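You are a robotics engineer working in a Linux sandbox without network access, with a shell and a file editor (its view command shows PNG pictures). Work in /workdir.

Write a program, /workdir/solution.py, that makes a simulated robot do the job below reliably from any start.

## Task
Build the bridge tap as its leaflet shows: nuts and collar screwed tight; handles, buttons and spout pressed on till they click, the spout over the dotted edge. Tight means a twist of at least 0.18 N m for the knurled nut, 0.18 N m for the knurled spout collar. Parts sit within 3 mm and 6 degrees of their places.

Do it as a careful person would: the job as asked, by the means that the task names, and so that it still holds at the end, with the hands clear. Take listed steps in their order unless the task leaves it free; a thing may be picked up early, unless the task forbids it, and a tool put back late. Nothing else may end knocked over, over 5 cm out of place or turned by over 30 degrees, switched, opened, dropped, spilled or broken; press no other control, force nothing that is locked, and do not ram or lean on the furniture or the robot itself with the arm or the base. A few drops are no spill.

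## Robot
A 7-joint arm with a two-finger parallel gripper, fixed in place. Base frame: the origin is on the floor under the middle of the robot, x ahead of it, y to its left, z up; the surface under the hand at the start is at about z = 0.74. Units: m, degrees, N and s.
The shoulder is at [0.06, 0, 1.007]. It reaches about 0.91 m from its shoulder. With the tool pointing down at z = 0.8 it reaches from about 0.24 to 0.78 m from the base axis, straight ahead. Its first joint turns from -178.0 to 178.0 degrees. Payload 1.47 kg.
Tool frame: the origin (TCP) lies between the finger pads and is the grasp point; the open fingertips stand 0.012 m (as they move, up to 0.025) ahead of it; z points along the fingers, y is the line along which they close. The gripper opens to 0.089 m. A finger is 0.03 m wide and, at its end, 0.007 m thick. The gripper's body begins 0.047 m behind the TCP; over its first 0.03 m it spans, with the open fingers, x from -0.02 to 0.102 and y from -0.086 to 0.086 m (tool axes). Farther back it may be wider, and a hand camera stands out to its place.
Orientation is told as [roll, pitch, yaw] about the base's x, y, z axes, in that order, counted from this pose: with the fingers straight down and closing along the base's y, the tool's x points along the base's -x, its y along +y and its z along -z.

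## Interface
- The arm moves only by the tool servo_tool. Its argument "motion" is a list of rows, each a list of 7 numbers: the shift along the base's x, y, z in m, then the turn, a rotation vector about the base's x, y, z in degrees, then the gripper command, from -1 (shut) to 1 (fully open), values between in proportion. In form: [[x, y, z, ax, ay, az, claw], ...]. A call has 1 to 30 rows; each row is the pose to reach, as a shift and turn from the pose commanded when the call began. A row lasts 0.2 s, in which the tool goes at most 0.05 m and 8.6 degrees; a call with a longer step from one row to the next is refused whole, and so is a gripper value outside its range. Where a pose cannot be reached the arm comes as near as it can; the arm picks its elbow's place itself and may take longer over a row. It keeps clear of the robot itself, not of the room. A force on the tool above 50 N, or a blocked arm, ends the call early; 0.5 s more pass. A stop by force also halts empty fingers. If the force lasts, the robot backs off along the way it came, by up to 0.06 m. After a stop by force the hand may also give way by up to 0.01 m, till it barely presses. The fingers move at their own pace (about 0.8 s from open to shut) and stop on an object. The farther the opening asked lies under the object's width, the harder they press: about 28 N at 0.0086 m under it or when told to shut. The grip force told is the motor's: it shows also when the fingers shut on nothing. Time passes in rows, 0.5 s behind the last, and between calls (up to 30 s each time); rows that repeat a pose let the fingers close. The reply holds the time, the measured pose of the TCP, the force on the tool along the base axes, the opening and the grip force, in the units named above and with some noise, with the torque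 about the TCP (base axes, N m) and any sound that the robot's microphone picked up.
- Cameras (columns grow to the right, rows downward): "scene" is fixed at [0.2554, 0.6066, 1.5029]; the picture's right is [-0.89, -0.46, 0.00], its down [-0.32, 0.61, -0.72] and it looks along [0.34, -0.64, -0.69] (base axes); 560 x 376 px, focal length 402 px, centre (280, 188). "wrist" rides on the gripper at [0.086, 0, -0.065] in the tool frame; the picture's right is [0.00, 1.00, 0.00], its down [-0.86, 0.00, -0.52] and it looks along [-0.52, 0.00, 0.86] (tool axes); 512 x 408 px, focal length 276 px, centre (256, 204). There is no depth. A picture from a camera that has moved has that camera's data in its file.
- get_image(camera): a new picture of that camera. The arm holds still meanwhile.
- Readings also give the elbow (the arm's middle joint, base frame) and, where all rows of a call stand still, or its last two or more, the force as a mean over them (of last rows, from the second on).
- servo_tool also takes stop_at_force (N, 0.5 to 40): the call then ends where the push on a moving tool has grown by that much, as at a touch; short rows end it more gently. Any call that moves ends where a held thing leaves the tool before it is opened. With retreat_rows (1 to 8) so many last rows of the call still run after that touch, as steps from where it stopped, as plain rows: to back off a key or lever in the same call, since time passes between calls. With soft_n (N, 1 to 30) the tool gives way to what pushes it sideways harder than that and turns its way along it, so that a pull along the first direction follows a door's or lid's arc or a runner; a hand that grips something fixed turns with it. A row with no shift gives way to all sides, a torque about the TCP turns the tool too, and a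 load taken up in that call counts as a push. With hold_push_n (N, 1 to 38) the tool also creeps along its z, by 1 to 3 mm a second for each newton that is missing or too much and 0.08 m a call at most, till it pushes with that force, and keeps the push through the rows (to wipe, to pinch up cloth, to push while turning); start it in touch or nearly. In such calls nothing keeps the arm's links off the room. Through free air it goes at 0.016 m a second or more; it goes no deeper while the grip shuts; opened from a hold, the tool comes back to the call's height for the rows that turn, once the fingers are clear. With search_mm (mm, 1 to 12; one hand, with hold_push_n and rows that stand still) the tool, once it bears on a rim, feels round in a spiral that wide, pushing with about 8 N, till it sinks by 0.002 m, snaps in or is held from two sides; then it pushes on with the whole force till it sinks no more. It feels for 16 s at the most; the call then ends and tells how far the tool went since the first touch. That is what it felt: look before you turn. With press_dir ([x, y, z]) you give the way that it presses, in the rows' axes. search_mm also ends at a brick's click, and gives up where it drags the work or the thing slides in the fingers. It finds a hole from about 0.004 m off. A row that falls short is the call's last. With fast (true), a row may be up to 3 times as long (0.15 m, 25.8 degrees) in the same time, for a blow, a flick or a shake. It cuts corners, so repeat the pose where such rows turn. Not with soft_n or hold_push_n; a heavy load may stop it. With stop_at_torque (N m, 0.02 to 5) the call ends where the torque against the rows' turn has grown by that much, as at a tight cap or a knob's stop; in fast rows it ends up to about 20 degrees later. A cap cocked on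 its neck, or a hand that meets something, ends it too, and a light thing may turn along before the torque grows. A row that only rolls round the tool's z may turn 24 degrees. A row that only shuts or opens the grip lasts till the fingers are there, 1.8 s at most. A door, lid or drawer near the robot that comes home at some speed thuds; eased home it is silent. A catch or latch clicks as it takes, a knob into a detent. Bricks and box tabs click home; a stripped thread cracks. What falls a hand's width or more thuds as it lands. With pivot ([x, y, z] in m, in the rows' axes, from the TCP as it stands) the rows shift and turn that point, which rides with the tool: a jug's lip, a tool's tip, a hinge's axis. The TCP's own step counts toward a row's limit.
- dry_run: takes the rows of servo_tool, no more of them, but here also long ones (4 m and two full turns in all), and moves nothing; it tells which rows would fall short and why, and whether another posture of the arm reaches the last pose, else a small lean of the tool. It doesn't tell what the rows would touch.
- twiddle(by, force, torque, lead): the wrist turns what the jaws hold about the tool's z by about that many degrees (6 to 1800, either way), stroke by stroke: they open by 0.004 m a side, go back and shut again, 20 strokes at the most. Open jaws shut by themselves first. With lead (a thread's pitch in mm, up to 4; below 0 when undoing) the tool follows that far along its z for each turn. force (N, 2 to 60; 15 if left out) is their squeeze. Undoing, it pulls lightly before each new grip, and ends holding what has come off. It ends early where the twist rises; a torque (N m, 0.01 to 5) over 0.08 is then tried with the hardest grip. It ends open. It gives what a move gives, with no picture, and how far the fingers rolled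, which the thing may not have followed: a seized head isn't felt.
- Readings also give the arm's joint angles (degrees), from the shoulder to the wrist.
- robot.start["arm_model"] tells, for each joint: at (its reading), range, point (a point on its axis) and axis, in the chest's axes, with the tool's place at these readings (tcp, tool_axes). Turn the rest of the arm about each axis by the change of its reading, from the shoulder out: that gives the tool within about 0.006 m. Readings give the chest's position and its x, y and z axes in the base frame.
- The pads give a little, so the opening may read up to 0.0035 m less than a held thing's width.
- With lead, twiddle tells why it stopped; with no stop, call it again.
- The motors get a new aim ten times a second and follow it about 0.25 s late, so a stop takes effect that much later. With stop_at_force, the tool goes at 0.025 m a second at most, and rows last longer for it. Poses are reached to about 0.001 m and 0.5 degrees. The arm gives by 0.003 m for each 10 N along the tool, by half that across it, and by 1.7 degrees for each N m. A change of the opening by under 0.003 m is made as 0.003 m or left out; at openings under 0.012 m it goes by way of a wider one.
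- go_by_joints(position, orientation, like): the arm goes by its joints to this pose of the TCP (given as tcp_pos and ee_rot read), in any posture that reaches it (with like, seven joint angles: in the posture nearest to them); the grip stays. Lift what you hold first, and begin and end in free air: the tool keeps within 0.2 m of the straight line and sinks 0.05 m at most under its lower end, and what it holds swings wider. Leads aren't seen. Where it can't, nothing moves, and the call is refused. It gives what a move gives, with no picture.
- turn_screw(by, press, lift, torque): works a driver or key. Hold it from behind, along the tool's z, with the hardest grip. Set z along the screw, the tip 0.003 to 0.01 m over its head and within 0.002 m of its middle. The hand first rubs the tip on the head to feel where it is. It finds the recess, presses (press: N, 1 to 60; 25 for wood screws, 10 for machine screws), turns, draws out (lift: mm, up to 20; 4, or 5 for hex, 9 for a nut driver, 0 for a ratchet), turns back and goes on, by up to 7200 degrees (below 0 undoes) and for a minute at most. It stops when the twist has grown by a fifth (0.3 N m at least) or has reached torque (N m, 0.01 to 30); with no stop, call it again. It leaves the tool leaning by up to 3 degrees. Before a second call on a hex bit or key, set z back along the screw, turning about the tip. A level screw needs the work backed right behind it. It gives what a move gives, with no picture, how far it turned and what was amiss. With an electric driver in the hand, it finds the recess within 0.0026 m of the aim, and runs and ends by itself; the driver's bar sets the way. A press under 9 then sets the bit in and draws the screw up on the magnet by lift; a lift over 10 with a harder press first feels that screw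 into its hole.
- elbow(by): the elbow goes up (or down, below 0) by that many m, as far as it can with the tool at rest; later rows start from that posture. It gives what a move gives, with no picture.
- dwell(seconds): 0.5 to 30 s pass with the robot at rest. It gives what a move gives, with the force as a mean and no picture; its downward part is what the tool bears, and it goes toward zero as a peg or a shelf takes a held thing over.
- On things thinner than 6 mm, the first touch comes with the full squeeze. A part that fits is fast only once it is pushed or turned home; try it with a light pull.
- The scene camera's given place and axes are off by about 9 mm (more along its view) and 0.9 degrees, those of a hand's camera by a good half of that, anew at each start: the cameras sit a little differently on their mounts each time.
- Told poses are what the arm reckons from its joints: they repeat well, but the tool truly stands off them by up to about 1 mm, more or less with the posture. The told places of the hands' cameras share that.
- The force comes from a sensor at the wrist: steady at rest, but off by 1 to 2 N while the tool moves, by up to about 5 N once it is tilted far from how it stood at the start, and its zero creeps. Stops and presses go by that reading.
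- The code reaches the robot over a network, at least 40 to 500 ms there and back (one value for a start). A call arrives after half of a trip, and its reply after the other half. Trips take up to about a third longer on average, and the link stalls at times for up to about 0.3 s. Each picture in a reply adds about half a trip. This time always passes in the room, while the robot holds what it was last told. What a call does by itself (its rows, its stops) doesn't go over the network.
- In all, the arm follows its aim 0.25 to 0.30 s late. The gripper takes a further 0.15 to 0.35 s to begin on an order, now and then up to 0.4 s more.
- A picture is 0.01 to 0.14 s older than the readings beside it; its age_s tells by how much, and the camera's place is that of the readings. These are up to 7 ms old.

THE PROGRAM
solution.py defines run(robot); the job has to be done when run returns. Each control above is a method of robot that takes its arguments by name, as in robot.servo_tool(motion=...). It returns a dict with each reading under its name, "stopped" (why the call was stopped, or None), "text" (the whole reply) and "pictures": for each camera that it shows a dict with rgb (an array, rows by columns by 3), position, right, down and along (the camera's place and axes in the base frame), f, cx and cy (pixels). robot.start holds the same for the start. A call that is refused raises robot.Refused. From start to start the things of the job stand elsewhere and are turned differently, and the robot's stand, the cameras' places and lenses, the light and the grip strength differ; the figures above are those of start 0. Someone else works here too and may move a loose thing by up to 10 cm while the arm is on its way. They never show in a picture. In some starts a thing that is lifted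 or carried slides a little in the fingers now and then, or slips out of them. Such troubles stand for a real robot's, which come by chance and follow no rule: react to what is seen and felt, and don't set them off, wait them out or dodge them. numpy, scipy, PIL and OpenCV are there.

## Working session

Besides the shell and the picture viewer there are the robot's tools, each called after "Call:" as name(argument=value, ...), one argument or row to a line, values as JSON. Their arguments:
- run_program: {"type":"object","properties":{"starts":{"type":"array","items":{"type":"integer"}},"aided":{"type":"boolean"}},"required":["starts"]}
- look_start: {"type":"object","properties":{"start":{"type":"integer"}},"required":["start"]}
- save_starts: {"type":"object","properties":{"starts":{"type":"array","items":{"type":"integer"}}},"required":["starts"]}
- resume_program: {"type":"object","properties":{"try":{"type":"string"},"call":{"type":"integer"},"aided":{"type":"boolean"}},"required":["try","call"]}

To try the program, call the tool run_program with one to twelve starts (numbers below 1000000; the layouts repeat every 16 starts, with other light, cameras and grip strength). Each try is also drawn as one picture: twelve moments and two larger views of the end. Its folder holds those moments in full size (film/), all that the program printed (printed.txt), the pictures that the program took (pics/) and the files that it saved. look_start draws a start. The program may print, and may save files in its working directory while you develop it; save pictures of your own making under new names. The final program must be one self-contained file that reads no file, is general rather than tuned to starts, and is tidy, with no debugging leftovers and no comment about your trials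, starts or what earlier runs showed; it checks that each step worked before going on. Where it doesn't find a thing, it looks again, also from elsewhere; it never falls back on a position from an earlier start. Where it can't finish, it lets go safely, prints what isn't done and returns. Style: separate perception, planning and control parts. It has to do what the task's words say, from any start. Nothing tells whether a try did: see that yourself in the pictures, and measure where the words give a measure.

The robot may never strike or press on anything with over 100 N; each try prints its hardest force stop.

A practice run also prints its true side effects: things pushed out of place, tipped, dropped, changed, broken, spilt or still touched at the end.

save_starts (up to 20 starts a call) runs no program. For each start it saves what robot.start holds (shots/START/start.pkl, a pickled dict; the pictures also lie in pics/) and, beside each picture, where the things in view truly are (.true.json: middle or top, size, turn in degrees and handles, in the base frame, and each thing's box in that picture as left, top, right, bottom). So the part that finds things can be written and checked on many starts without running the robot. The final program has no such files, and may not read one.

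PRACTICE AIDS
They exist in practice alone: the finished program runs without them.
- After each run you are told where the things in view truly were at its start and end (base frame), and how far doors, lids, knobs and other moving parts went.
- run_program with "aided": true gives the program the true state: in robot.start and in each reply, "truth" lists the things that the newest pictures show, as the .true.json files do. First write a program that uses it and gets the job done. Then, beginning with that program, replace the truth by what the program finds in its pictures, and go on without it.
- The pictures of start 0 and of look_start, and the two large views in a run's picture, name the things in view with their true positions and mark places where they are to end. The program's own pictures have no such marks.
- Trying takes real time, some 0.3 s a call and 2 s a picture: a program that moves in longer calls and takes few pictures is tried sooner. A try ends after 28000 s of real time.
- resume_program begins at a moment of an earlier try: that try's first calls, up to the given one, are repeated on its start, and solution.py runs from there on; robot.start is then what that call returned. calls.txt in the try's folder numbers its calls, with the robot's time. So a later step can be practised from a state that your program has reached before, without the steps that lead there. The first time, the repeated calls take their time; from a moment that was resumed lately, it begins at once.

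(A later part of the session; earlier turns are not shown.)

```bash
cd /workdir; cat src/38_scene.py src/50_kinematics.py src/55_paths.py
```

```text
def fit_plate(shape, views, pose, reaches, spreads, solids):
    """The pose of a flat rectangle refined on its rim, and the share of the rim that was found."""
    rim = shape.creases.any(1)
    values, share = fit_edges(
        lambda trial, reach: [match_edges(view, shape.points[rim], shape.creases[rim], trial, reach, solids) for view in views],
        lambda values: nudged(pose, values), spreads, reaches)
    return nudged(pose, values), share


def find_leaflet(views, board, solids):
    """Looks behind the board for a leaning sheet that is paper inside and wood in front; gives its foot's pose."""
    x, y, yaw = grid(np.arange(0.13, 0.3, 0.01), np.arange(-0.24, 0.241, 0.012), np.arange(-12, 13, 3))
    feet = board @ shift(x, y, -BOARD_THICKNESS) @ turn(Z, yaw)
    inside = apply(LEAFLET_LEAN, np.stack(grid(np.linspace(-0.135, 0.135, 5), np.linspace(-0.197, 0.197, 7), 0), -1))
    outside = apply(LEAFLET_LEAN, np.stack(np.c_[grid(np.linspace(-0.135, 0.135, 7), (-0.223, 0.223), 0),
                                                grid(-0.163, np.linspace(-0.197, 0.197, 9), 0)], -1))
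    score = 0
    for view in views:
        paper = blurred(view.finishes[CHROME] - 0.2 * view.free, 2) * view.uncovered(solids)
        score += sample(paper, view.project(apply(feet, inside))).sum(1) - sample(paper, view.project(apply(feet, outside))).sum(1)
    return feet[score.argmax()]


def level_map(views, images, cells, solids):
    """The images laid onto the cells and averaged, nearer views counting more; and how well each cell is seen."""
    total, seen = 0, 0
    for view, image in zip(views, images):
        values, weights = np.moveaxis(sample(np.dstack([image, view.free * view.uncovered(solids)]), view.project(cells)), -1, 0)
        weights = weights * (0.3 / norm(cells - position(view.pose))) ** 2
        total, seen = total + weights * values, seen + weights
    return total / np.maximum(seen, 1e-6), seen


def find_cloths(views, board, solids):
    """Boxes around the big blue patches beside the board."""
    size = 0.01
    x, y = np.meshgrid(np.arange(-0.6, 0.6, size), np.arange(-0.8, 0.8, size), indexing="ij")
    local = np.stack([x, y, 0 * x], -1)
    blue, seen = level_map(views, [view.finishes[BLUE] for view in views], apply(board, local), solids)
    labels, count = ndimage.label(ndimage.binary_opening((blue > 0.3) & (seen > 0), np.ones((4, 4))))
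    patches = [local[labels == label] / MM for label in range(1, count + 1)]
    return [box(*np.transpose([patch.min(0) - 12, patch.max(0) + [12, 12, 90]])).moved(board) for patch in patches]


@dataclass(eq=False)
class Part:
    kind: Kind
    pose: np.ndarray
    evidence: dict = field(default_factory=dict)      # for each kind that it was compared with
    views: list = field(default_factory=list)         # from close by

    @property
    def solids(self):
        return moved(self.kind.solids, self.pose)

    @property
    def middle(self):
        return apply(self.pose, self.kind.shape.middle[None])[0]

    @property
    def stands(self):
        return tilt_of(self.pose) < 1


class Scene:
    """What is known of the workplace."""

    LEAST_EVIDENCE = 35

    def __init__(self):
        self.body = None
        self.board = None
        self.surroundings = []
        self.loose = []
        self.mounted = []            # parts whose poses are given in the body's frame
        self.unknown_below = NOMINAL_BOARD_HEIGHT + 0.27

    def ground(self):
        """The table, the board and the body's slab."""
        if self.board is None:
            return []
        return [box((-1500, 1500), (-1500, 1500), (-100, -BOARD_THICKNESS / MM)).moved(self.board),
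                box((-125, 125), (-370, 370), (-40, 0)).moved(self.board), BODY_SOLIDS[0].moved(self.body)]

    def tap(self):
        """The body with what is mounted on it."""
        return moved(BODY_SOLIDS + [solid for part in self.mounted for solid in part.solids], self.body)

    def fixtures(self):
        spouts = [solid for part in self.loose if part.kind is SPOUT for solid in part.solids]
        return self.tap() + moved(STAND_SOLIDS, self.board) + self.surroundings + spouts

    def standing(self, without=None):
        """Everything that stands on the ground, but for one loose part."""
        if self.board is None:
            return []
        return (self.tap() + moved(STAND_SOLIDS, self.board) + self.surroundings
                + [solid for part in self.loose if part is not without for solid in part.solids])

    def solids(self, without=None):
        return self.ground()[:2] + self.standing(without)

    def map_fixtures(self, views):
        """Finds the board, the spout on its stand, the leaflet and any cloth."""
        solids = moved(BODY_SOLIDS + STAND_SOLIDS + moved(SPOUT.solids, SPOUT_ON_STAND), self.body)
        self.board, _ = fit_plate(BOARD_TOP, views, self.body, (10, 6, 3, 2), [0.01, 0.01, 1e-4, 0.01, 0.01, 2], solids)
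        sheet, _ = fit_plate(LEAFLET_SHEET, views, find_leaflet(views, self.board, solids) @ LEAFLET_LEAN,
                             (10, 7, 5, 3, 2), [0.01, 0.01, 0.003, 0.5, 0.5, 2], solids)
        leaflet = moved(LEAFLET_SOLIDS, sheet @ inverse(LEAFLET_LEAN))
        self.surroundings = leaflet + find_cloths(views, self.board, solids + leaflet)
        self.loose = [Part(SPOUT, self.board @ SPOUT_ON_STAND)]

    def map_parts(self, views, hiding=(), least_seen=0.2):
        """Forgets the small parts whose places the pictures show bare, and takes in those that are new."""
        size = 0.003
        x, y = np.meshgrid(np.arange(-0.34, 0.34, size), np.arange(-0.56, 0.56, size), indexing="ij")
        cells = apply(self.board, np.stack([x, y, 0 * x + 0.005], -1))
        fixtures = self.fixtures() + list(hiding)
        foreign, seen = level_map(views, [view.foreign for view in views], cells, fixtures)
        seen = seen > least_seen
        foreign = blurred(foreign * seen, 0.006 / size)
        for part in list(self.loose):
            near = norm((cells - part.middle)[..., :2]) < 0.014
            if part.kind is not SPOUT and near.any() and seen[near].all() and foreign[near].max() < 0.15:
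                self.loose.remove(part)
        peaks = (foreign == ndimage.maximum_filter(foreign, 7)) & (foreign > 0.36)
        for spot in cells[peaks][np.argsort(-foreign[peaks])]:
            showing = [view for view in views if view.shows(spot[None], fixtures)[0]]
            if showing and not self._explains(spot, showing):
                showing.sort(key=lambda view: norm(position(view.pose) - spot))
                part = self.identify(showing[:3], spot)
                if part and all(norm(part.middle - other.middle) > 0.02 for other in self.loose):
                    self.loose.append(part)

    def _explains(self, spot, views):
        """Whether one of the cameras sees a known part in front of the spot."""
        rays = np.array([spot + np.arange(-0.02, 0.06, 0.004)[:, None] * unit(position(view.pose) - spot) for view in views])
        return distance_to([solid for part in self.loose for solid in part.solids], rays).min() < 0.005

    def identify(self, views, spot, reach=0.008):
        """The part at the spot that best explains the pictures, or None."""
        poses, evidence = {}, {}
        for kind in SMALL_KINDS:
            poses[kind], evidence[kind] = recognise(kind, views, spot, self.ground(), reach)
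        kind = max(evidence, key=evidence.get)
        return Part(kind, poses[kind], evidence) if evidence[kind] > self.LEAST_EVIDENCE else None

    def refine(self, part, views):
        """Fits a loose part's pose closely; one that is nearly upright is taken to stand on the ground."""
        kind, solids = part.kind, self.standing(part)
        middle = shift_by(kind.shape.middle)
        if kind.reversible and tilt_of(part.pose) > 90:
            part.pose = part.pose @ middle @ turn(Y, 180) @ inverse(middle)
        if not part.stands:
            part.pose, _ = fit_part(kind, views, part.pose, [0.001] * 3 + [4] * 3, solids=solids)
        if tilt_of(part.pose) < 10:
            levels = np.array([solid.pose[2, 3] + solid.half[2] for solid in self.ground()])
            level = levels[np.abs(levels - part.pose[2, 3]).argmin()]
            upright = placed_at(turn(Z, yaw_of(part.pose)), part.middle * [1, 1, 0] + level * Z)
            spreads = [0.002, 0.002, 1e-4, 0.001, 0.001, 4 if kind.period else 0.001]
            part.pose, _ = fit_part(kind, views, upright, spreads, (3, 2, 1.5), solids)

# ======================================================================================
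# Planning
# ======================================================================================

class Kinematics:
    """The arm's geometry as the robot tells it. Postures are solved with the elbow up."""

    ELBOW_UP = np.array([0.0, 35, 0, 80, 0, 65, 0])
    LEAST_BEND = 32      # of the elbow joint, which keeps the arm from stretching fully
    STIFFNESS = np.array([1500, 1500, 1000, 1000, 1000, 800, 800])      # of the joints, N m per radian

    def __init__(self, start):
        model = start["arm_model"]
        chest = shift_by(start["chest position"])
        tool = shift_by(model["tcp"])
        tool[:3, :3] = Rotation.from_matrix(np.transpose(model["tool_axes"])).as_matrix()
        self.tool = chest @ tool
        self.rest = np.array(model["at"], float)
        self.limits = np.array(model["range"], float) + [4, -4]
        self.axes = unit(model["axis"])
        self.points = apply(chest, np.array(model["point"], float))
        self.shoulder = self.points[1]

    def forward(self, joints):
        """Tool poses, and a point on each joint's axis and its direction, for rows of joint angles."""
        chain = np.tile(np.eye(4), (len(joints), 1, 1))
        points, axes = [], []
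        for point, axis, angles in zip(self.points, self.axes, (joints - self.rest).T):
            points.append(chain[:, :3, :3] @ point + position(chain))
            axes.append(chain[:, :3, :3] @ axis)
            link = turn(axis, angles)
            link[:, :3, 3] = point - link[:, :3, :3] @ point
            chain = chain @ link
        return chain @ self.tool, np.stack(points, 1), np.stack(axes, 1)

    def jacobian(self, joints):
        """Tool poses, and the tool's shift and turn for each radian of each joint."""
        poses, points, axes = self.forward(joints)
        columns = np.concatenate([np.cross(axes, position(poses)[:, None] - points), axes], -1)
        return poses, np.swapaxes(columns, 1, 2)

    def give(self, joints, force):
        """The step by which the tool's aim must lead its pose for it to exert that force."""
        (pose,), (jacobian,) = self.jacobian(joints[None])
        step = jacobian @ (jacobian[:3].T @ force / self.STIFFNESS)
        shifted = step[:3] + 0.00015 * (force + axis_of(pose) * (axis_of(pose) @ force))
        return np.r_[shifted, np.degrees(step[3:])] / 0.84

    def guess(self, poses):
        """Rough joint angles: the arm swung toward each pose, and the hand rolled to suit it."""
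        joints = np.tile(self.ELBOW_UP, (len(poses), 1))
        left = inverse(self.forward(joints[:1])[0])
        offsets = position(poses) - self.shoulder
        joints[:, 0] = np.degrees(np.arctan2(offsets[:, 1], offsets[:, 0]))
        left = left @ turn(Z, -joints[:, 0]) @ poses
        joints[:, 6] = np.degrees(np.arctan2(left[:, 1, 0] - left[:, 0, 1], left[:, 0, 0] + left[:, 1, 1]))
        return joints

    def solve(self, poses):
        """Joint angles for the poses, and which of the poses can be reached."""
        joints = self.guess(poses)
        weights = np.array([1, 1, 1, 0.3, 0.3, 0.3])
        for _ in range(16):
            reached, jacobian = self.jacobian(joints)
            errors = step_between(reached, poses) * weights
            errors[:, 3:] = np.radians(errors[:, 3:])
            jacobian = jacobian * weights[:, None]
            jacobian[:, :, 2] = 0
            transposed = np.swapaxes(jacobian, 1, 2)
            change = np.degrees(transposed @ np.linalg.solve(jacobian @ transposed + 2e-4 * np.eye(6),
                                                             errors[..., None]))[..., 0]
            joints += change * np.minimum(1, 25 / (np.abs(change).max(1, keepdims=True) + 1e-9))
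            joints[:, 3] = np.maximum(joints[:, 3], self.LEAST_BEND)
        joints[:, 6] = wrapped(joints[:, 6])
        within = ((joints > self.limits[:, 0]) & (joints < self.limits[:, 1])).all(1)
        return joints, within & (norm(errors) < 0.0005)

    def link_spheres(self, joints):
        """Centres and radii of spheres that cover the upper arm, the forearm and the wrist."""
        _, points, axes = self.forward(joints)
        shoulder, upper, elbow, wrist, flange = (points[:, i] for i in (1, 2, 3, 5, 6))
        centres = [shoulder + (upper - shoulder) * share for share in (0.35, 0.5, 0.65, 0.8, 1.0)]
        centres += [elbow] + [wrist - axes[:, 4] * back for back in np.arange(0, 0.33, 0.04)] + [flange]
        return np.stack(centres, 1), np.array([0.058] * 6 + [0.052] * 10)

    def may_reach(self, poses):
        """A quick test that weeds out most poses that are too far away."""
        flange = position(poses) - 0.247 * axis_of(poses) - self.shoulder
        along = (flange * axis_of(poses)).sum(-1)
        across = np.sqrt(np.maximum(norm(flange) ** 2 - along ** 2, 0))
        return np.hypot(across - 0.076, along) < 0.65


class Pathfinder:
    """Finds postures, viewpoints and paths that keep the arm and the hand clear of the scene."""

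    MARGIN = 0.018

    def __init__(self, kinematics, scene):
        self.kinematics = kinematics
        self.scene = scene

    def clearance(self, joints, poses, points, solids):
        """How far the arm's links and the given tool points stay from the solids, for each pose."""
        centres, radii = self.kinematics.link_spheres(joints)
        links = (distance_to(solids, centres, 0.1) - radii).min(1)
        tool = apply(poses, points)
        above_unknown = tool[..., 2].min(1) - self.scene.unknown_below
        return np.minimum.reduce([links, distance_to(solids, tool, 0.03).min(1), above_unknown])

    def usable(self, poses, points, solids, margin):
        """Which poses can be reached with that much room around the given tool points."""
        good = self.kinematics.may_reach(poses)
        if good.any():
            joints, reached = self.kinematics.solve(poses[good])
            if reached.any():
                reached[reached] = self.clearance(joints[reached], poses[good][reached], points, solids) > margin
            good[good] = reached
        return good

    def viewpoint(self, target, distance, points, joints, earlier=(), slant=30, subject=None):
        """A tool pose that shows the target from about that distance and slant, unlike earlier sight lines."""
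        yaw, pitch, bearing, stretch = grid(np.arange(0, 360, 15), (-30, -15, 0, 15, 30, 45, 60),
                                            (6, 18, 32), (1, 1.2, 1.5, 1.9, 2.4))
        poses = turn(Z, yaw) @ turn(Y, pitch) @ DOWN
        sights = axis_of(poses @ turn(Y, -bearing))
        cameras = target - sights * (distance * stretch)[:, None]
        poses = placed_at(poses, cameras - poses[:, :3, :3] @ CAMERA_PLACE)
        cost = (np.abs(angle_between(sights, -Z) - slant) / 15 + np.abs(pitch) / 40 + np.abs(bearing - 28) / 60
                + 3 * (stretch - 1) + np.abs(self.kinematics.guess(poses)[:, 6] - joints[6]) / 200)
        for sight in earlier:
            cost += 4 * np.maximum(0, 1 - angle_between(sights, sight) / 42)
        rays = target - sights[:, None] * np.arange(0.03, distance, 0.006)[:, None]
        cost += 400 * np.maximum(0, 0.014 - distance_to(self.scene.solids(subject), rays).min(1))
        solids = self.scene.solids()
        for batch in by_cost(cost, self.kinematics.may_reach(poses)):
            good = self.usable(poses[batch], points, solids, self.MARGIN)
            if good.any():
                return poses[batch[good][0]]
        return None

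    def route(self, joints, goal, points, solids):
        """Joint angles to pass through on the way to the goal pose, or None."""
        start = self.kinematics.forward(joints[None])[0][0]
        poses = np.concatenate([[start, goal], self._refuges(start), self._refuges(goal)])
        nodes, good = self.kinematics.solve(poses)
        if not good[1]:
            return None
        nodes[0] = joints
        room = self.clearance(nodes, poses, points, solids)
        good = good & (room > self.MARGIN / 2)
        good[:2] = True
        nodes, poses, room = nodes[good], poses[good], np.minimum(room[good], self.MARGIN)
        lengths = (norm(position(poses)[:, None] - position(poses)) + 0.06
                   + norm((nodes[:, None] - nodes)[..., 3:]) / 1500)
        checked = set()
        while True:
            total, before = dijkstra(lengths, indices=0, return_predecessors=True)
            if np.isinf(total[1]):
                return None
            chain = [1]
            while chain[0] != 0:
                chain.insert(0, before[chain[0]])
            edges = [edge for edge in zip(chain, chain[1:]) if edge not in checked]
            if not edges:
                return nodes[chain]
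            for a, b in edges:
                checked.add((a, b))
                if not self._is_free(nodes[a], nodes[b], room[a], room[b], points, solids):
                    lengths[a, b] = lengths[b, a] = np.inf
                    break

    def _refuges(self, pose):
        """Poses behind, above and robot-ward of a pose, through which a path may lead."""
        inward = unit((self.kinematics.shoulder - position(pose)) * [1, 1, 0])
        upright = placed_at(turn_onto(axis_of(pose), -Z) @ pose, position(pose))
        rise, pull = grid((0.03, 0.06, 0.1, 0.15, 0.21, 0.28, 0.34), (0, 0.4, 0.9))
        lifts = shift_by(rise[:, None] * (Z + pull[:, None] * inward))
        backs = pose @ shift(z=-np.array([0.02, 0.05, 0.1, 0.16]))
        return np.concatenate([backs, lifts @ pose] + [lifts[9:] @ upright] * bool(tilt_of(pose) < 170))

    def _is_free(self, a, b, room_a, room_b, points, solids):
        """Whether a straight move of the joints keeps the margin, which may taper toward tight ends."""
        levers = np.array([0.8, 0.8, 0.5, 0.55, 0.3, 0.3, 0.11])
        count = int(norm(np.radians(b - a) * levers) / 0.012) + 3
        joints = np.linspace(a, b, count)
        poses = self.kinematics.forward(joints)[0]
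        gone = np.r_[0, np.cumsum(norm(np.diff(position(poses), axis=0)))]
        needed = np.minimum(room_a + 0.15 * gone, room_b + 0.15 * (gone[-1] - gone))
        needed = np.minimum(needed, self.MARGIN) - 0.0015
        for first in range(0, count, 12):
            part = slice(first, first + 12)
            if (self.clearance(joints[part], poses[part], points, solids) < needed[part]).any():
                return False
        return True


def by_cost(cost, allowed=True, size=32):
    """Batches of indices, the cheapest first."""
    order = np.argsort(cost)
    order = order[np.broadcast_to(allowed, cost.shape)[order]]
    return [order[first:first + size] for first in range(0, len(order), size)]
```

```bash
cd /workdir; cat src/58_grasps.py src/70_control.py
```

```text
@dataclass
class Grasp:
    pose: np.ndarray      # of the tool, in the part's frame
    width: float          # of the part between the pads
    opening: float        # of the fingers as they come and go


def pad_holds(band, leans):
    """Ways to hold a band with the pads closing along its y: tool poses in the part's frame, and their costs."""
    heights = np.linspace(band.low + 2, band.high - 2, min(int((band.high - band.low) / 8 + 1.5) | 1, 7))
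    lean, height, across, depth = grid(leans, heights, (-10, -5, 0, 5, 10), (3.5, 6, 8, 14))
    poses = (shift(band.offset * MM, 0, height * MM) @ turn(Y, lean) @ DOWN
             @ shift(across * MM, 0, depth * MM - tip_reach(band.width)))
    return poses, 5 / depth + (across / 12) ** 2 + np.abs(height - heights.mean()) / (band.high - band.low) + 2 / band.radius


def lowest_hand_point(poses, width):
    """The height of the hand's lowest corner at each tool pose."""
    corners = np.concatenate([solid.corners() for solid in finger_solids(width) + PALM_SOLIDS])
    corners = corners[ConvexHull(corners).vertices]
    return (poses[..., 2, :3] @ corners.T).min(-1) + poses[..., 2, 3]


def hand_fits(kind, grasp):
    """Whether the hand can come up to the part and shut with only its pads touching."""
    points = apply(inverse(grasp.pose), kind.skin)
    on_the_way = points + np.array([0, 0.01, 0.022, 0.036])[:, None, None] * Z
    return (distance_to(finger_solids(grasp.width), points).min() > -0.0008
            and distance_to(finger_solids(grasp.opening) + PALM_SOLIDS, on_the_way).min() > 0.002)


class GraspPlanner:
    """Chooses how to take a part and where to put it down."""

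    STANDOFF = 0.05
    GAPS = (0.014, 0.008)      # by how much the fingers open wider than a part: where there is room, and where not
    YAWS = np.arange(0, 360, 15)

    def __init__(self, paths):
        self.paths = paths
        self.scene = paths.scene

    def room(self, tools, width, opening, without=None, lift=STANDOFF):
        """The room around the hand as it comes along its z, shuts and lifts; negative where that can't be done."""
        standing, ground = self.scene.standing(without), self.scene.ground()[:2]
        points = np.concatenate([hand_points(width), hand_points(opening)])
        room = np.where(self.paths.kinematics.may_reach(tools), 0.02, -1)
        backs = [tools @ shift(z=-back) for back in (0, self.STANDOFF, 0.022)]
        for poses in backs + [shift(z=lift) @ tools, shift(z=lift / 2) @ tools]:
            left = np.flatnonzero(room > 0)
            if len(left):
                joints, reached = self.paths.kinematics.solve(poses[left])
                centres, radii = self.paths.kinematics.link_spheres(joints)
                hand = apply(poses[left], points)
                room[left] = np.minimum.reduce([
                    room[left], np.where(reached, 1, -1),
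                    (distance_to(ground + standing, centres, 0.1) - radii).min(1) - 0.006,
                    distance_to(standing, hand, 0.025).min(1) - 0.002,
                    np.where(distance_to(ground, hand, 0.005).min(1) > 0.0012, 1, -1)])
        return room

    def upright(self, part, tips, joints):
        """A grasp along a standing part's axis, with the fingertips that high above its foot; or None."""
        width = part.kind.bands[0].width
        yaws = np.arange(0, 360, part.kind.period or 15)
        grasps = turn(Z, yaws) @ shift(z=tips + tip_reach(width)) @ DOWN
        tools = part.pose @ grasps
        for gap in self.GAPS:
            room = self.room(tools, width, width + gap, part)
            if room.max() > 0:
                cost = self._awkwardness(tools, part.middle, joints, part) - np.minimum(room, 0.01) / 0.004
                return Grasp(grasps[np.where(room > 0, cost, np.inf).argmin()], width, width + gap)
        return None

    def _awkwardness(self, tools, target, joints, subject=None):
        """A cost for the wrist's roll, and for things between the camera at its standoff and the target."""
        roll = wrapped(self.paths.kinematics.guess(tools)[:, 6])
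        cameras = apply(tools, CAMERA_PLACE[None] - self.STANDOFF * Z)
        rays = target + (cameras - target) * np.linspace(0.2, 1, 20)[:, None]
        hidden = distance_to(self.scene.standing(subject), rays).min(1) < 0.012
        return np.abs(roll - joints[6]) / 180 + (roll / 140) ** 4 + 2 * hidden

    def mounting_pose(self, kind, grasp, place, lift, joints):
        """The pose, among those that equal the place, in which the held part is best brought to the tap; or None."""
        places = place @ turn(Z, np.arange(0, 360, kind.period or 15))
        tools = places @ grasp.pose
        room = self.room(shift(z=0.006) @ tools, grasp.width, grasp.opening, lift=lift)
        cost = self._awkwardness(tools, position(place) + 0.03 * Z, joints) - room / 0.005
        return places[np.where(room > 0, cost, np.inf).argmin()] if room.max() > 0 else None

    def _seems_free(self, tools, width, without):
        """A quick test of reach and of a few of the hand's points."""
        opening = width + self.GAPS[1]
        tips = np.concatenate([solid.corners() for solid in finger_solids(opening)[::5]])
        free = (self.paths.kinematics.may_reach(tools)
                & (lowest_hand_point(tools, width) > self.scene.board[2, 3] - BOARD_THICKNESS))
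        for points in (tips, hand_points(opening)[::-40], hand_points(opening)[::9]):
            if free.any():
                free[free] = distance_to(self.scene.solids(without), apply(tools[free], points), 0.005).min(1) > 0.0012
        return free

    def _likely_holds(self, part, leans):
        """The pad holds, from all sides, that seem free: their spins, unspun poses, widths and costs."""
        found = []
        level_spin = 0 if part.kind.period else np.degrees(np.arctan2(part.pose[2, 1], part.pose[2, 0]))
        for band in part.kind.bands:
            poses, costs = pad_holds(band, leans)
            spins, index = grid(np.add(band.spins, level_spin), np.arange(len(poses)))
            tools = (part.pose @ turn(Z, np.add(band.spins, level_spin))[:, None] @ poses).reshape(-1, 4, 4)
            free = self._seems_free(tools, band.width, part)
            index = index[free]
            found.append((spins[free], poses[index], np.full(len(index), band.width), costs[index] + lean_of(tools[free]) / 50))
        return [np.concatenate(column) for column in zip(*found)]

    def _workable(self, part, poses, widths, costs):
        """Yields the index and the Grasp of the holds that work where the part lies, roughly the cheapest first."""
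        costs = costs + np.random.default_rng(0).uniform(0, 0.5, len(costs))
        for batch in by_cost(costs, np.isfinite(costs), 32)[:150]:
            batch = batch[self.paths.usable(part.pose @ poses[batch], np.zeros((1, 3)), self.scene.solids(part), 0.004)]
            for width, gap in product(np.unique(widths[batch]), self.GAPS):
                some = [i for i in batch[widths[batch] == width] if hand_fits(part.kind, Grasp(poses[i], width, width + gap))]
                if some:
                    room = self.room(part.pose @ poses[some], width, width + gap, part)
                    yield from ((i, Grasp(poses[i], width, width + gap)) for i in np.array(some)[room > 0])

    def slanted(self, part, place):
        """A grasp from any side that serves both where the part lies and at its place; or None."""
        spins, poses, widths, costs = self._likely_holds(part, np.arange(-90, 91, 15))
        poses = turn(Z, spins) @ poses
        lifted = shift(z=2 * self.STANDOFF) @ place
        costs[~(self.paths.kinematics.may_reach(lifted @ poses) & self._seems_free(place @ poses, widths.max(), part))] = np.inf
        for _, grasp in self._workable(part, poses, widths, costs):
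            if self.room((place @ grasp.pose)[None], grasp.width, grasp.opening, part, 2 * self.STANDOFF)[0] > 0.003:
                return grasp
        return None

    def restanding(self, part):
        """A grasp and a pose on free ground that bring the part nearer to standing within reach; or None.

        A part that is too far over is first laid on its side, and so is the spout, which can't stand.
        A small part may be let go a little askew or aloft.
        """
        spins, poses, widths, costs = self._likely_holds(part, np.arange(-180, 180, 7.5))
        tilts, askew = np.arange(0, tilt_of(part.pose) + 45, 90), np.array([0, 8, 16, -8, -16])
        if part.kind is SPOUT:
            tilts, askew = [90], np.zeros(1)
            costs[spins % 180 != 90] = np.inf
        for tilt in tilts:
            attitudes = turn(Y, np.r_[tilt + askew, -tilt - askew])
            hull = apply(turn(Z, 90), part.kind.shape.hull)
            attitudes = shift(z=-apply(attitudes, hull)[..., 2].min(1)) @ attitudes
            tools = attitudes[:, None] @ poses
            aloft = np.zeros(tools.shape[:2])
            for width in np.unique(widths):
                aloft[:, widths == width] = np.maximum(0.002 - lowest_hand_point(tools[:, widths == width], width), 0)
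            extra = np.abs(np.tile(askew, 2))[:, None] / 8 + aloft / 0.002 + lean_of(tools) / 50
            extra[aloft > 0.005] = np.inf
            best = extra.argmin(0)
            for i, grasp in islice(self._workable(part, turn(Z, spins) @ poses, widths, costs + extra.min(0)), 12):
                attitude = shift(z=aloft[best[i], i]) @ attitudes[best[i]] @ turn(Z, -spins[i])
                place = self.free_place(part.kind, attitude, grasp, part)
                if place is not None:
                    return grasp, place
        return None

    def free_place(self, kind, attitude, grasp, without=None):
        """Where on level, open ground and well within reach a held part can be put down in that attitude; or None."""
        size, shoulder = 0.01, self.paths.kinematics.shoulder
        x, y = np.meshgrid(np.arange(-0.34, 0.341, size), np.arange(-0.6, 0.601, size), indexing="ij")
        outside = np.maximum(np.abs(x) - 0.125, np.abs(y) - 0.37)
        cells = apply(self.scene.board, np.stack([x, y, -BOARD_THICKNESS * (outside > 0)], -1))
        space = np.minimum(distance_to(self.scene.standing(without), cells + 0.015 * Z, 0.07), 3 * np.abs(outside))
        away = norm((cells - shoulder)[..., :2])
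        rows, columns = np.nonzero((space > 0.03) & (away > 0.33) & (away < 0.66))
        rows, columns = rows[::3], columns[::3]
        attitudes = turn(Z, self.YAWS) @ shift_by(-apply(attitude, kind.shape.middle[None])[0] * [1, 1, 0]) @ attitude
        footprints = apply(turn(Z, -yaw_of(self.scene.board)) @ attitudes, kind.skin[::4])[..., :2] / size
        spaces = ndimage.map_coordinates(space, [rows[:, None, None] + footprints[..., 0],
                                                 columns[:, None, None] + footprints[..., 1]], order=1).min(-1)
        spots = cells[rows, columns]
        costs = np.abs(away[rows, columns] - 0.52) / 0.1 - spaces.max(1) / 0.012 + np.abs(outside[rows, columns]) / 0.15
        costs[spaces.max(1) < 0.022] = np.inf
        for _ in range(6):
            if np.isinf(costs).all():
                break
            best = costs.argmin()
            costs[norm(spots - spots[best]) < 0.06] = np.inf
            places = shift_by(spots[best]) @ attitudes[spaces[best] > 0.7 * spaces[best].max()]
            tools = places @ grasp.pose
            room = self.room(tools, grasp.width, grasp.opening, without)
            if room.max() > 0.004:
                outward = axis_of(tools) @ unit((spots[best] - shoulder) * [1, 1, 0])
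                cost = self._awkwardness(tools, spots[best], np.zeros(7), without) - room / 0.005 - 2 * outward
                return places[np.where(room > 0.004, cost, np.inf).argmin()]
        return None

# ======================================================================================
# Control
# ======================================================================================

class Arm:
    """The robot's controls in terms of poses. `aim` follows the pose last commanded."""

    def __init__(self, robot, kinematics):
        self.robot = robot
        self.kinematics = kinematics
        self.reading = robot.start
        self.aim = self.pose
        self.asked_opening = self.opening
        self.clicked = False
        self.held = None             # the Part in the hand, with its pose in the tool frame
        self.grasp = None

    @property
    def pose(self):
        pose = shift_by(self.reading["tcp_pos"])
        pose[:3, :3] = Rotation.from_euler("xyz", self.reading["ee_rot"], degrees=True).as_matrix()
        return pose @ DOWN

    @property
    def joints(self):
        return np.array(self.reading["joint angles"], float)

    @property
    def opening(self):
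        return self.reading["gripper_width"]

    @property
    def force(self):
        return np.array(self.reading.get("mean force", self.reading["force"]), float)

    def _note(self, reading):
        self.reading = reading
        self.clicked |= any(line.startswith("heard") and ("snap" in line or "click" in line)
                            for line in reading["text"].splitlines())

    def follow(self, waypoints, goal):
        """Goes through the joint waypoints to the goal pose, in hops that stay close to the planned path."""
        hops = []
        for a, b in zip(waypoints, waypoints[1:]):
            count = int(max(np.abs(b - a)[:6].max() / 40, abs(b - a)[6] / 170)) + 1
            hops.extend(np.linspace(a, b, count + 1)[1:])
        poses = self.kinematics.forward(np.array(hops))[0]
        poses[-1] = goal
        for joints, pose in zip(hops, poses):
            angles = Rotation.from_matrix((pose @ DOWN)[:3, :3]).as_euler("xyz", degrees=True)
            try:
                self._note(self.robot.go_by_joints(position=position(pose).tolist(), orientation=angles.tolist(),
                                                   like=joints.tolist()))
                self.aim = pose
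            except self.robot.Refused:
                self.slide(pose, 0.03)
            if self.reading["stopped"]:
                self.aim = self.pose
                raise Setback(f"the arm was stopped on its way: {self.reading['stopped']}")

    def slide(self, goal, stride=0.01, guard=None, hold=0):
        """Goes straight to the goal, stride by stride. With a guard force, tells whether it touched on the way."""
        whole = step_between(self.aim, goal)
        count = int(max(norm(whole[:3]) / stride, norm(whole[3:]) / 6)) + 1
        poses = nudged(self.aim, whole * np.r_[np.arange(1, count + 1) / count, np.ones(hold)][:, None])
        claw = float(np.clip(2 * self.asked_opening / FULL_OPENING - 1, -1, 1))
        options = {"stop_at_force": guard} if guard else {}
        for first in range(0, len(poses), 30):
            start, batch = self.aim, poses[first:first + 30]
            rows = [step + [claw] for step in step_between(start, batch).tolist()]
            self._note(self.robot.servo_tool(motion=rows, **options))
            self.aim = batch[-1]
            if self.reading["stopped"] or "out of reach" in self.reading["text"]:
                step = step_between(start, batch[-1])
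                share = (position(self.pose) - position(start)) @ step[:3] / max(step[:3] @ step[:3], 1e-12)
                self.aim = nudged(start, step * np.clip(share, 0, 1))
                if guard and "as much as was asked" in (self.reading["stopped"] or ""):
                    return True
                self.aim = self.pose
                raise Setback(f"a straight move fell short: {self.reading['stopped'] or 'out of reach'}")
        return False

    def rest(self, rows=3):
        """Holds still till the readings are steady."""
        self.slide(self.aim, hold=rows - 1)

    def steer(self, goal, stride=0.01, guard=None, hold=0):
        """Like slide, but aims off by the servo's present error, so that the measured pose comes to the goal."""
        return self.slide(nudged(self.aim, step_between(self.pose, goal)), stride, guard, hold)

    def settle(self, goal, stride=0.01):
        for _ in range(3):
            self.steer(goal, stride, hold=3)
            if norm(position(self.pose) - position(goal)) < 0.00025:
                break

    def rise(self, height):
        self.slide(shift(z=height) @ self.aim, 0.008, hold=1)

    def withdraw(self, distance):
        self.slide(self.aim @ shift(z=-distance), 0.008, hold=1)

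    def feel_down(self, depth, stride=0.002):
        """Goes down gently, and tells whether it touched something."""
        return self.slide(shift(z=-depth) @ self.aim, stride, guard=3, hold=1)

    def open_to(self, opening):
        self.asked_opening, self.held = min(opening, FULL_OPENING), None
        for _ in range(3):
            self.slide(self.aim)
            if abs(self.opening - self.asked_opening) < 0.003:
                break

    def grip(self, kind, grasp):
        self.asked_opening = 0
        self.slide(self.aim)
        self.rest()
        self.held, self.grasp = Part(kind, inverse(grasp.pose)), grasp
        self.check_hold()

    def check_hold(self):
        if self.held and not -0.0045 < self.opening - self.grasp.width < 0.003:
            name, self.held = self.held.kind.name, None
            raise Setback(f"the {name} is not in the fingers as it should be")

    def points(self):
        """Points on the hand and on what it holds, in the tool frame."""
        points = hand_points(self.opening)
        return np.concatenate([points, apply(self.held.pose, self.held.kind.skin)]) if self.held else points

    def press(self, most, lowest):
        """Pushes straight down, harder and harder, till a click, the force `most` or the TCP height `lowest`."""
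        line, force, self.clicked = self.aim, 8, False

        def level():
            return shift(z=self.pose[2, 3] - line[2, 3]) @ line

        for _ in range(16):
            height = self.pose[2, 3]
            self.slide(nudged(level(), self.kinematics.give(self.joints, -force * Z)), 0.003, hold=3)
            stuck = height - self.pose[2, 3] < 0.001
            if self.clicked or self.pose[2, 3] < lowest or (stuck and force >= most):
                break
            force = min(force + 6 * stuck, most)
        self.slide(level(), 0.006, hold=2)
        return self.clicked

    def screw(self, torque, pitch, most_turns):
        """Screws down what is between the fingers; tells by how many turns it became tight, or None."""
        rolled = 0
        while rolled < 360 * most_turns:
            self._note(self.robot.twiddle(by=360, force=20, lead=pitch, torque=torque))
            self.aim, self.asked_opening, self.held = self.pose, self.opening, None
            rolled += max(abs(self.reading["fingers rolled"]), 90)
            if "rose to the torque asked" in (self.reading["stopped"] or ""):
                return rolled / 360
        return None

    def picture(self):
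        return self.robot.get_image(camera="wrist")["pictures"]["wrist"]


class Mover:
    """Moves the arm along planned paths, and picks parts up and puts them down."""

    def __init__(self, arm, paths):
        self.arm = arm
        self.paths = paths
        self.scene = paths.scene

    def travel(self, goal):
        waypoints = self.paths.route(self.arm.joints, goal, self.arm.points(), self.scene.solids())
        if waypoints is None:
            raise Setback("there is no clear way for the arm")
        self.arm.follow(waypoints, goal)
        self.arm.rest()
        self.arm.check_hold()

    def take(self, part, grasp):
        """From the standoff: comes up to the part, grips it and lifts it."""
        tool = part.pose @ grasp.pose
        self.arm.settle(tool @ shift(z=-0.04))
        if self.arm.steer(tool @ shift(z=-0.001), 0.005, guard=6, hold=3):
            raise Setback(f"the hand met something on its way to the {part.kind.name}")
        self.arm.settle(tool, 0.002)
        self.scene.loose.remove(part)
        self.arm.grip(part.kind, grasp)
        self.arm.rise(GraspPlanner.STANDOFF)
        self.arm.check_hold()

    def put_down(self, place):
        """From above the place: lowers the held part till it is there or touches, lets go and withdraws."""
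        held = self.arm.held
        tool = place @ inverse(held.pose)
        if not self.arm.steer(shift(z=0.008) @ tool, 0.005, guard=5, hold=3):
            self.arm.feel_down(self.arm.pose[2, 3] - tool[2, 3] + 0.0005)
        self.scene.loose.append(Part(held.kind, self.arm.pose @ held.pose, {held.kind: np.inf}))
        self.arm.open_to(self.arm.grasp.opening)
        self.arm.withdraw(GraspPlanner.STANDOFF)
```

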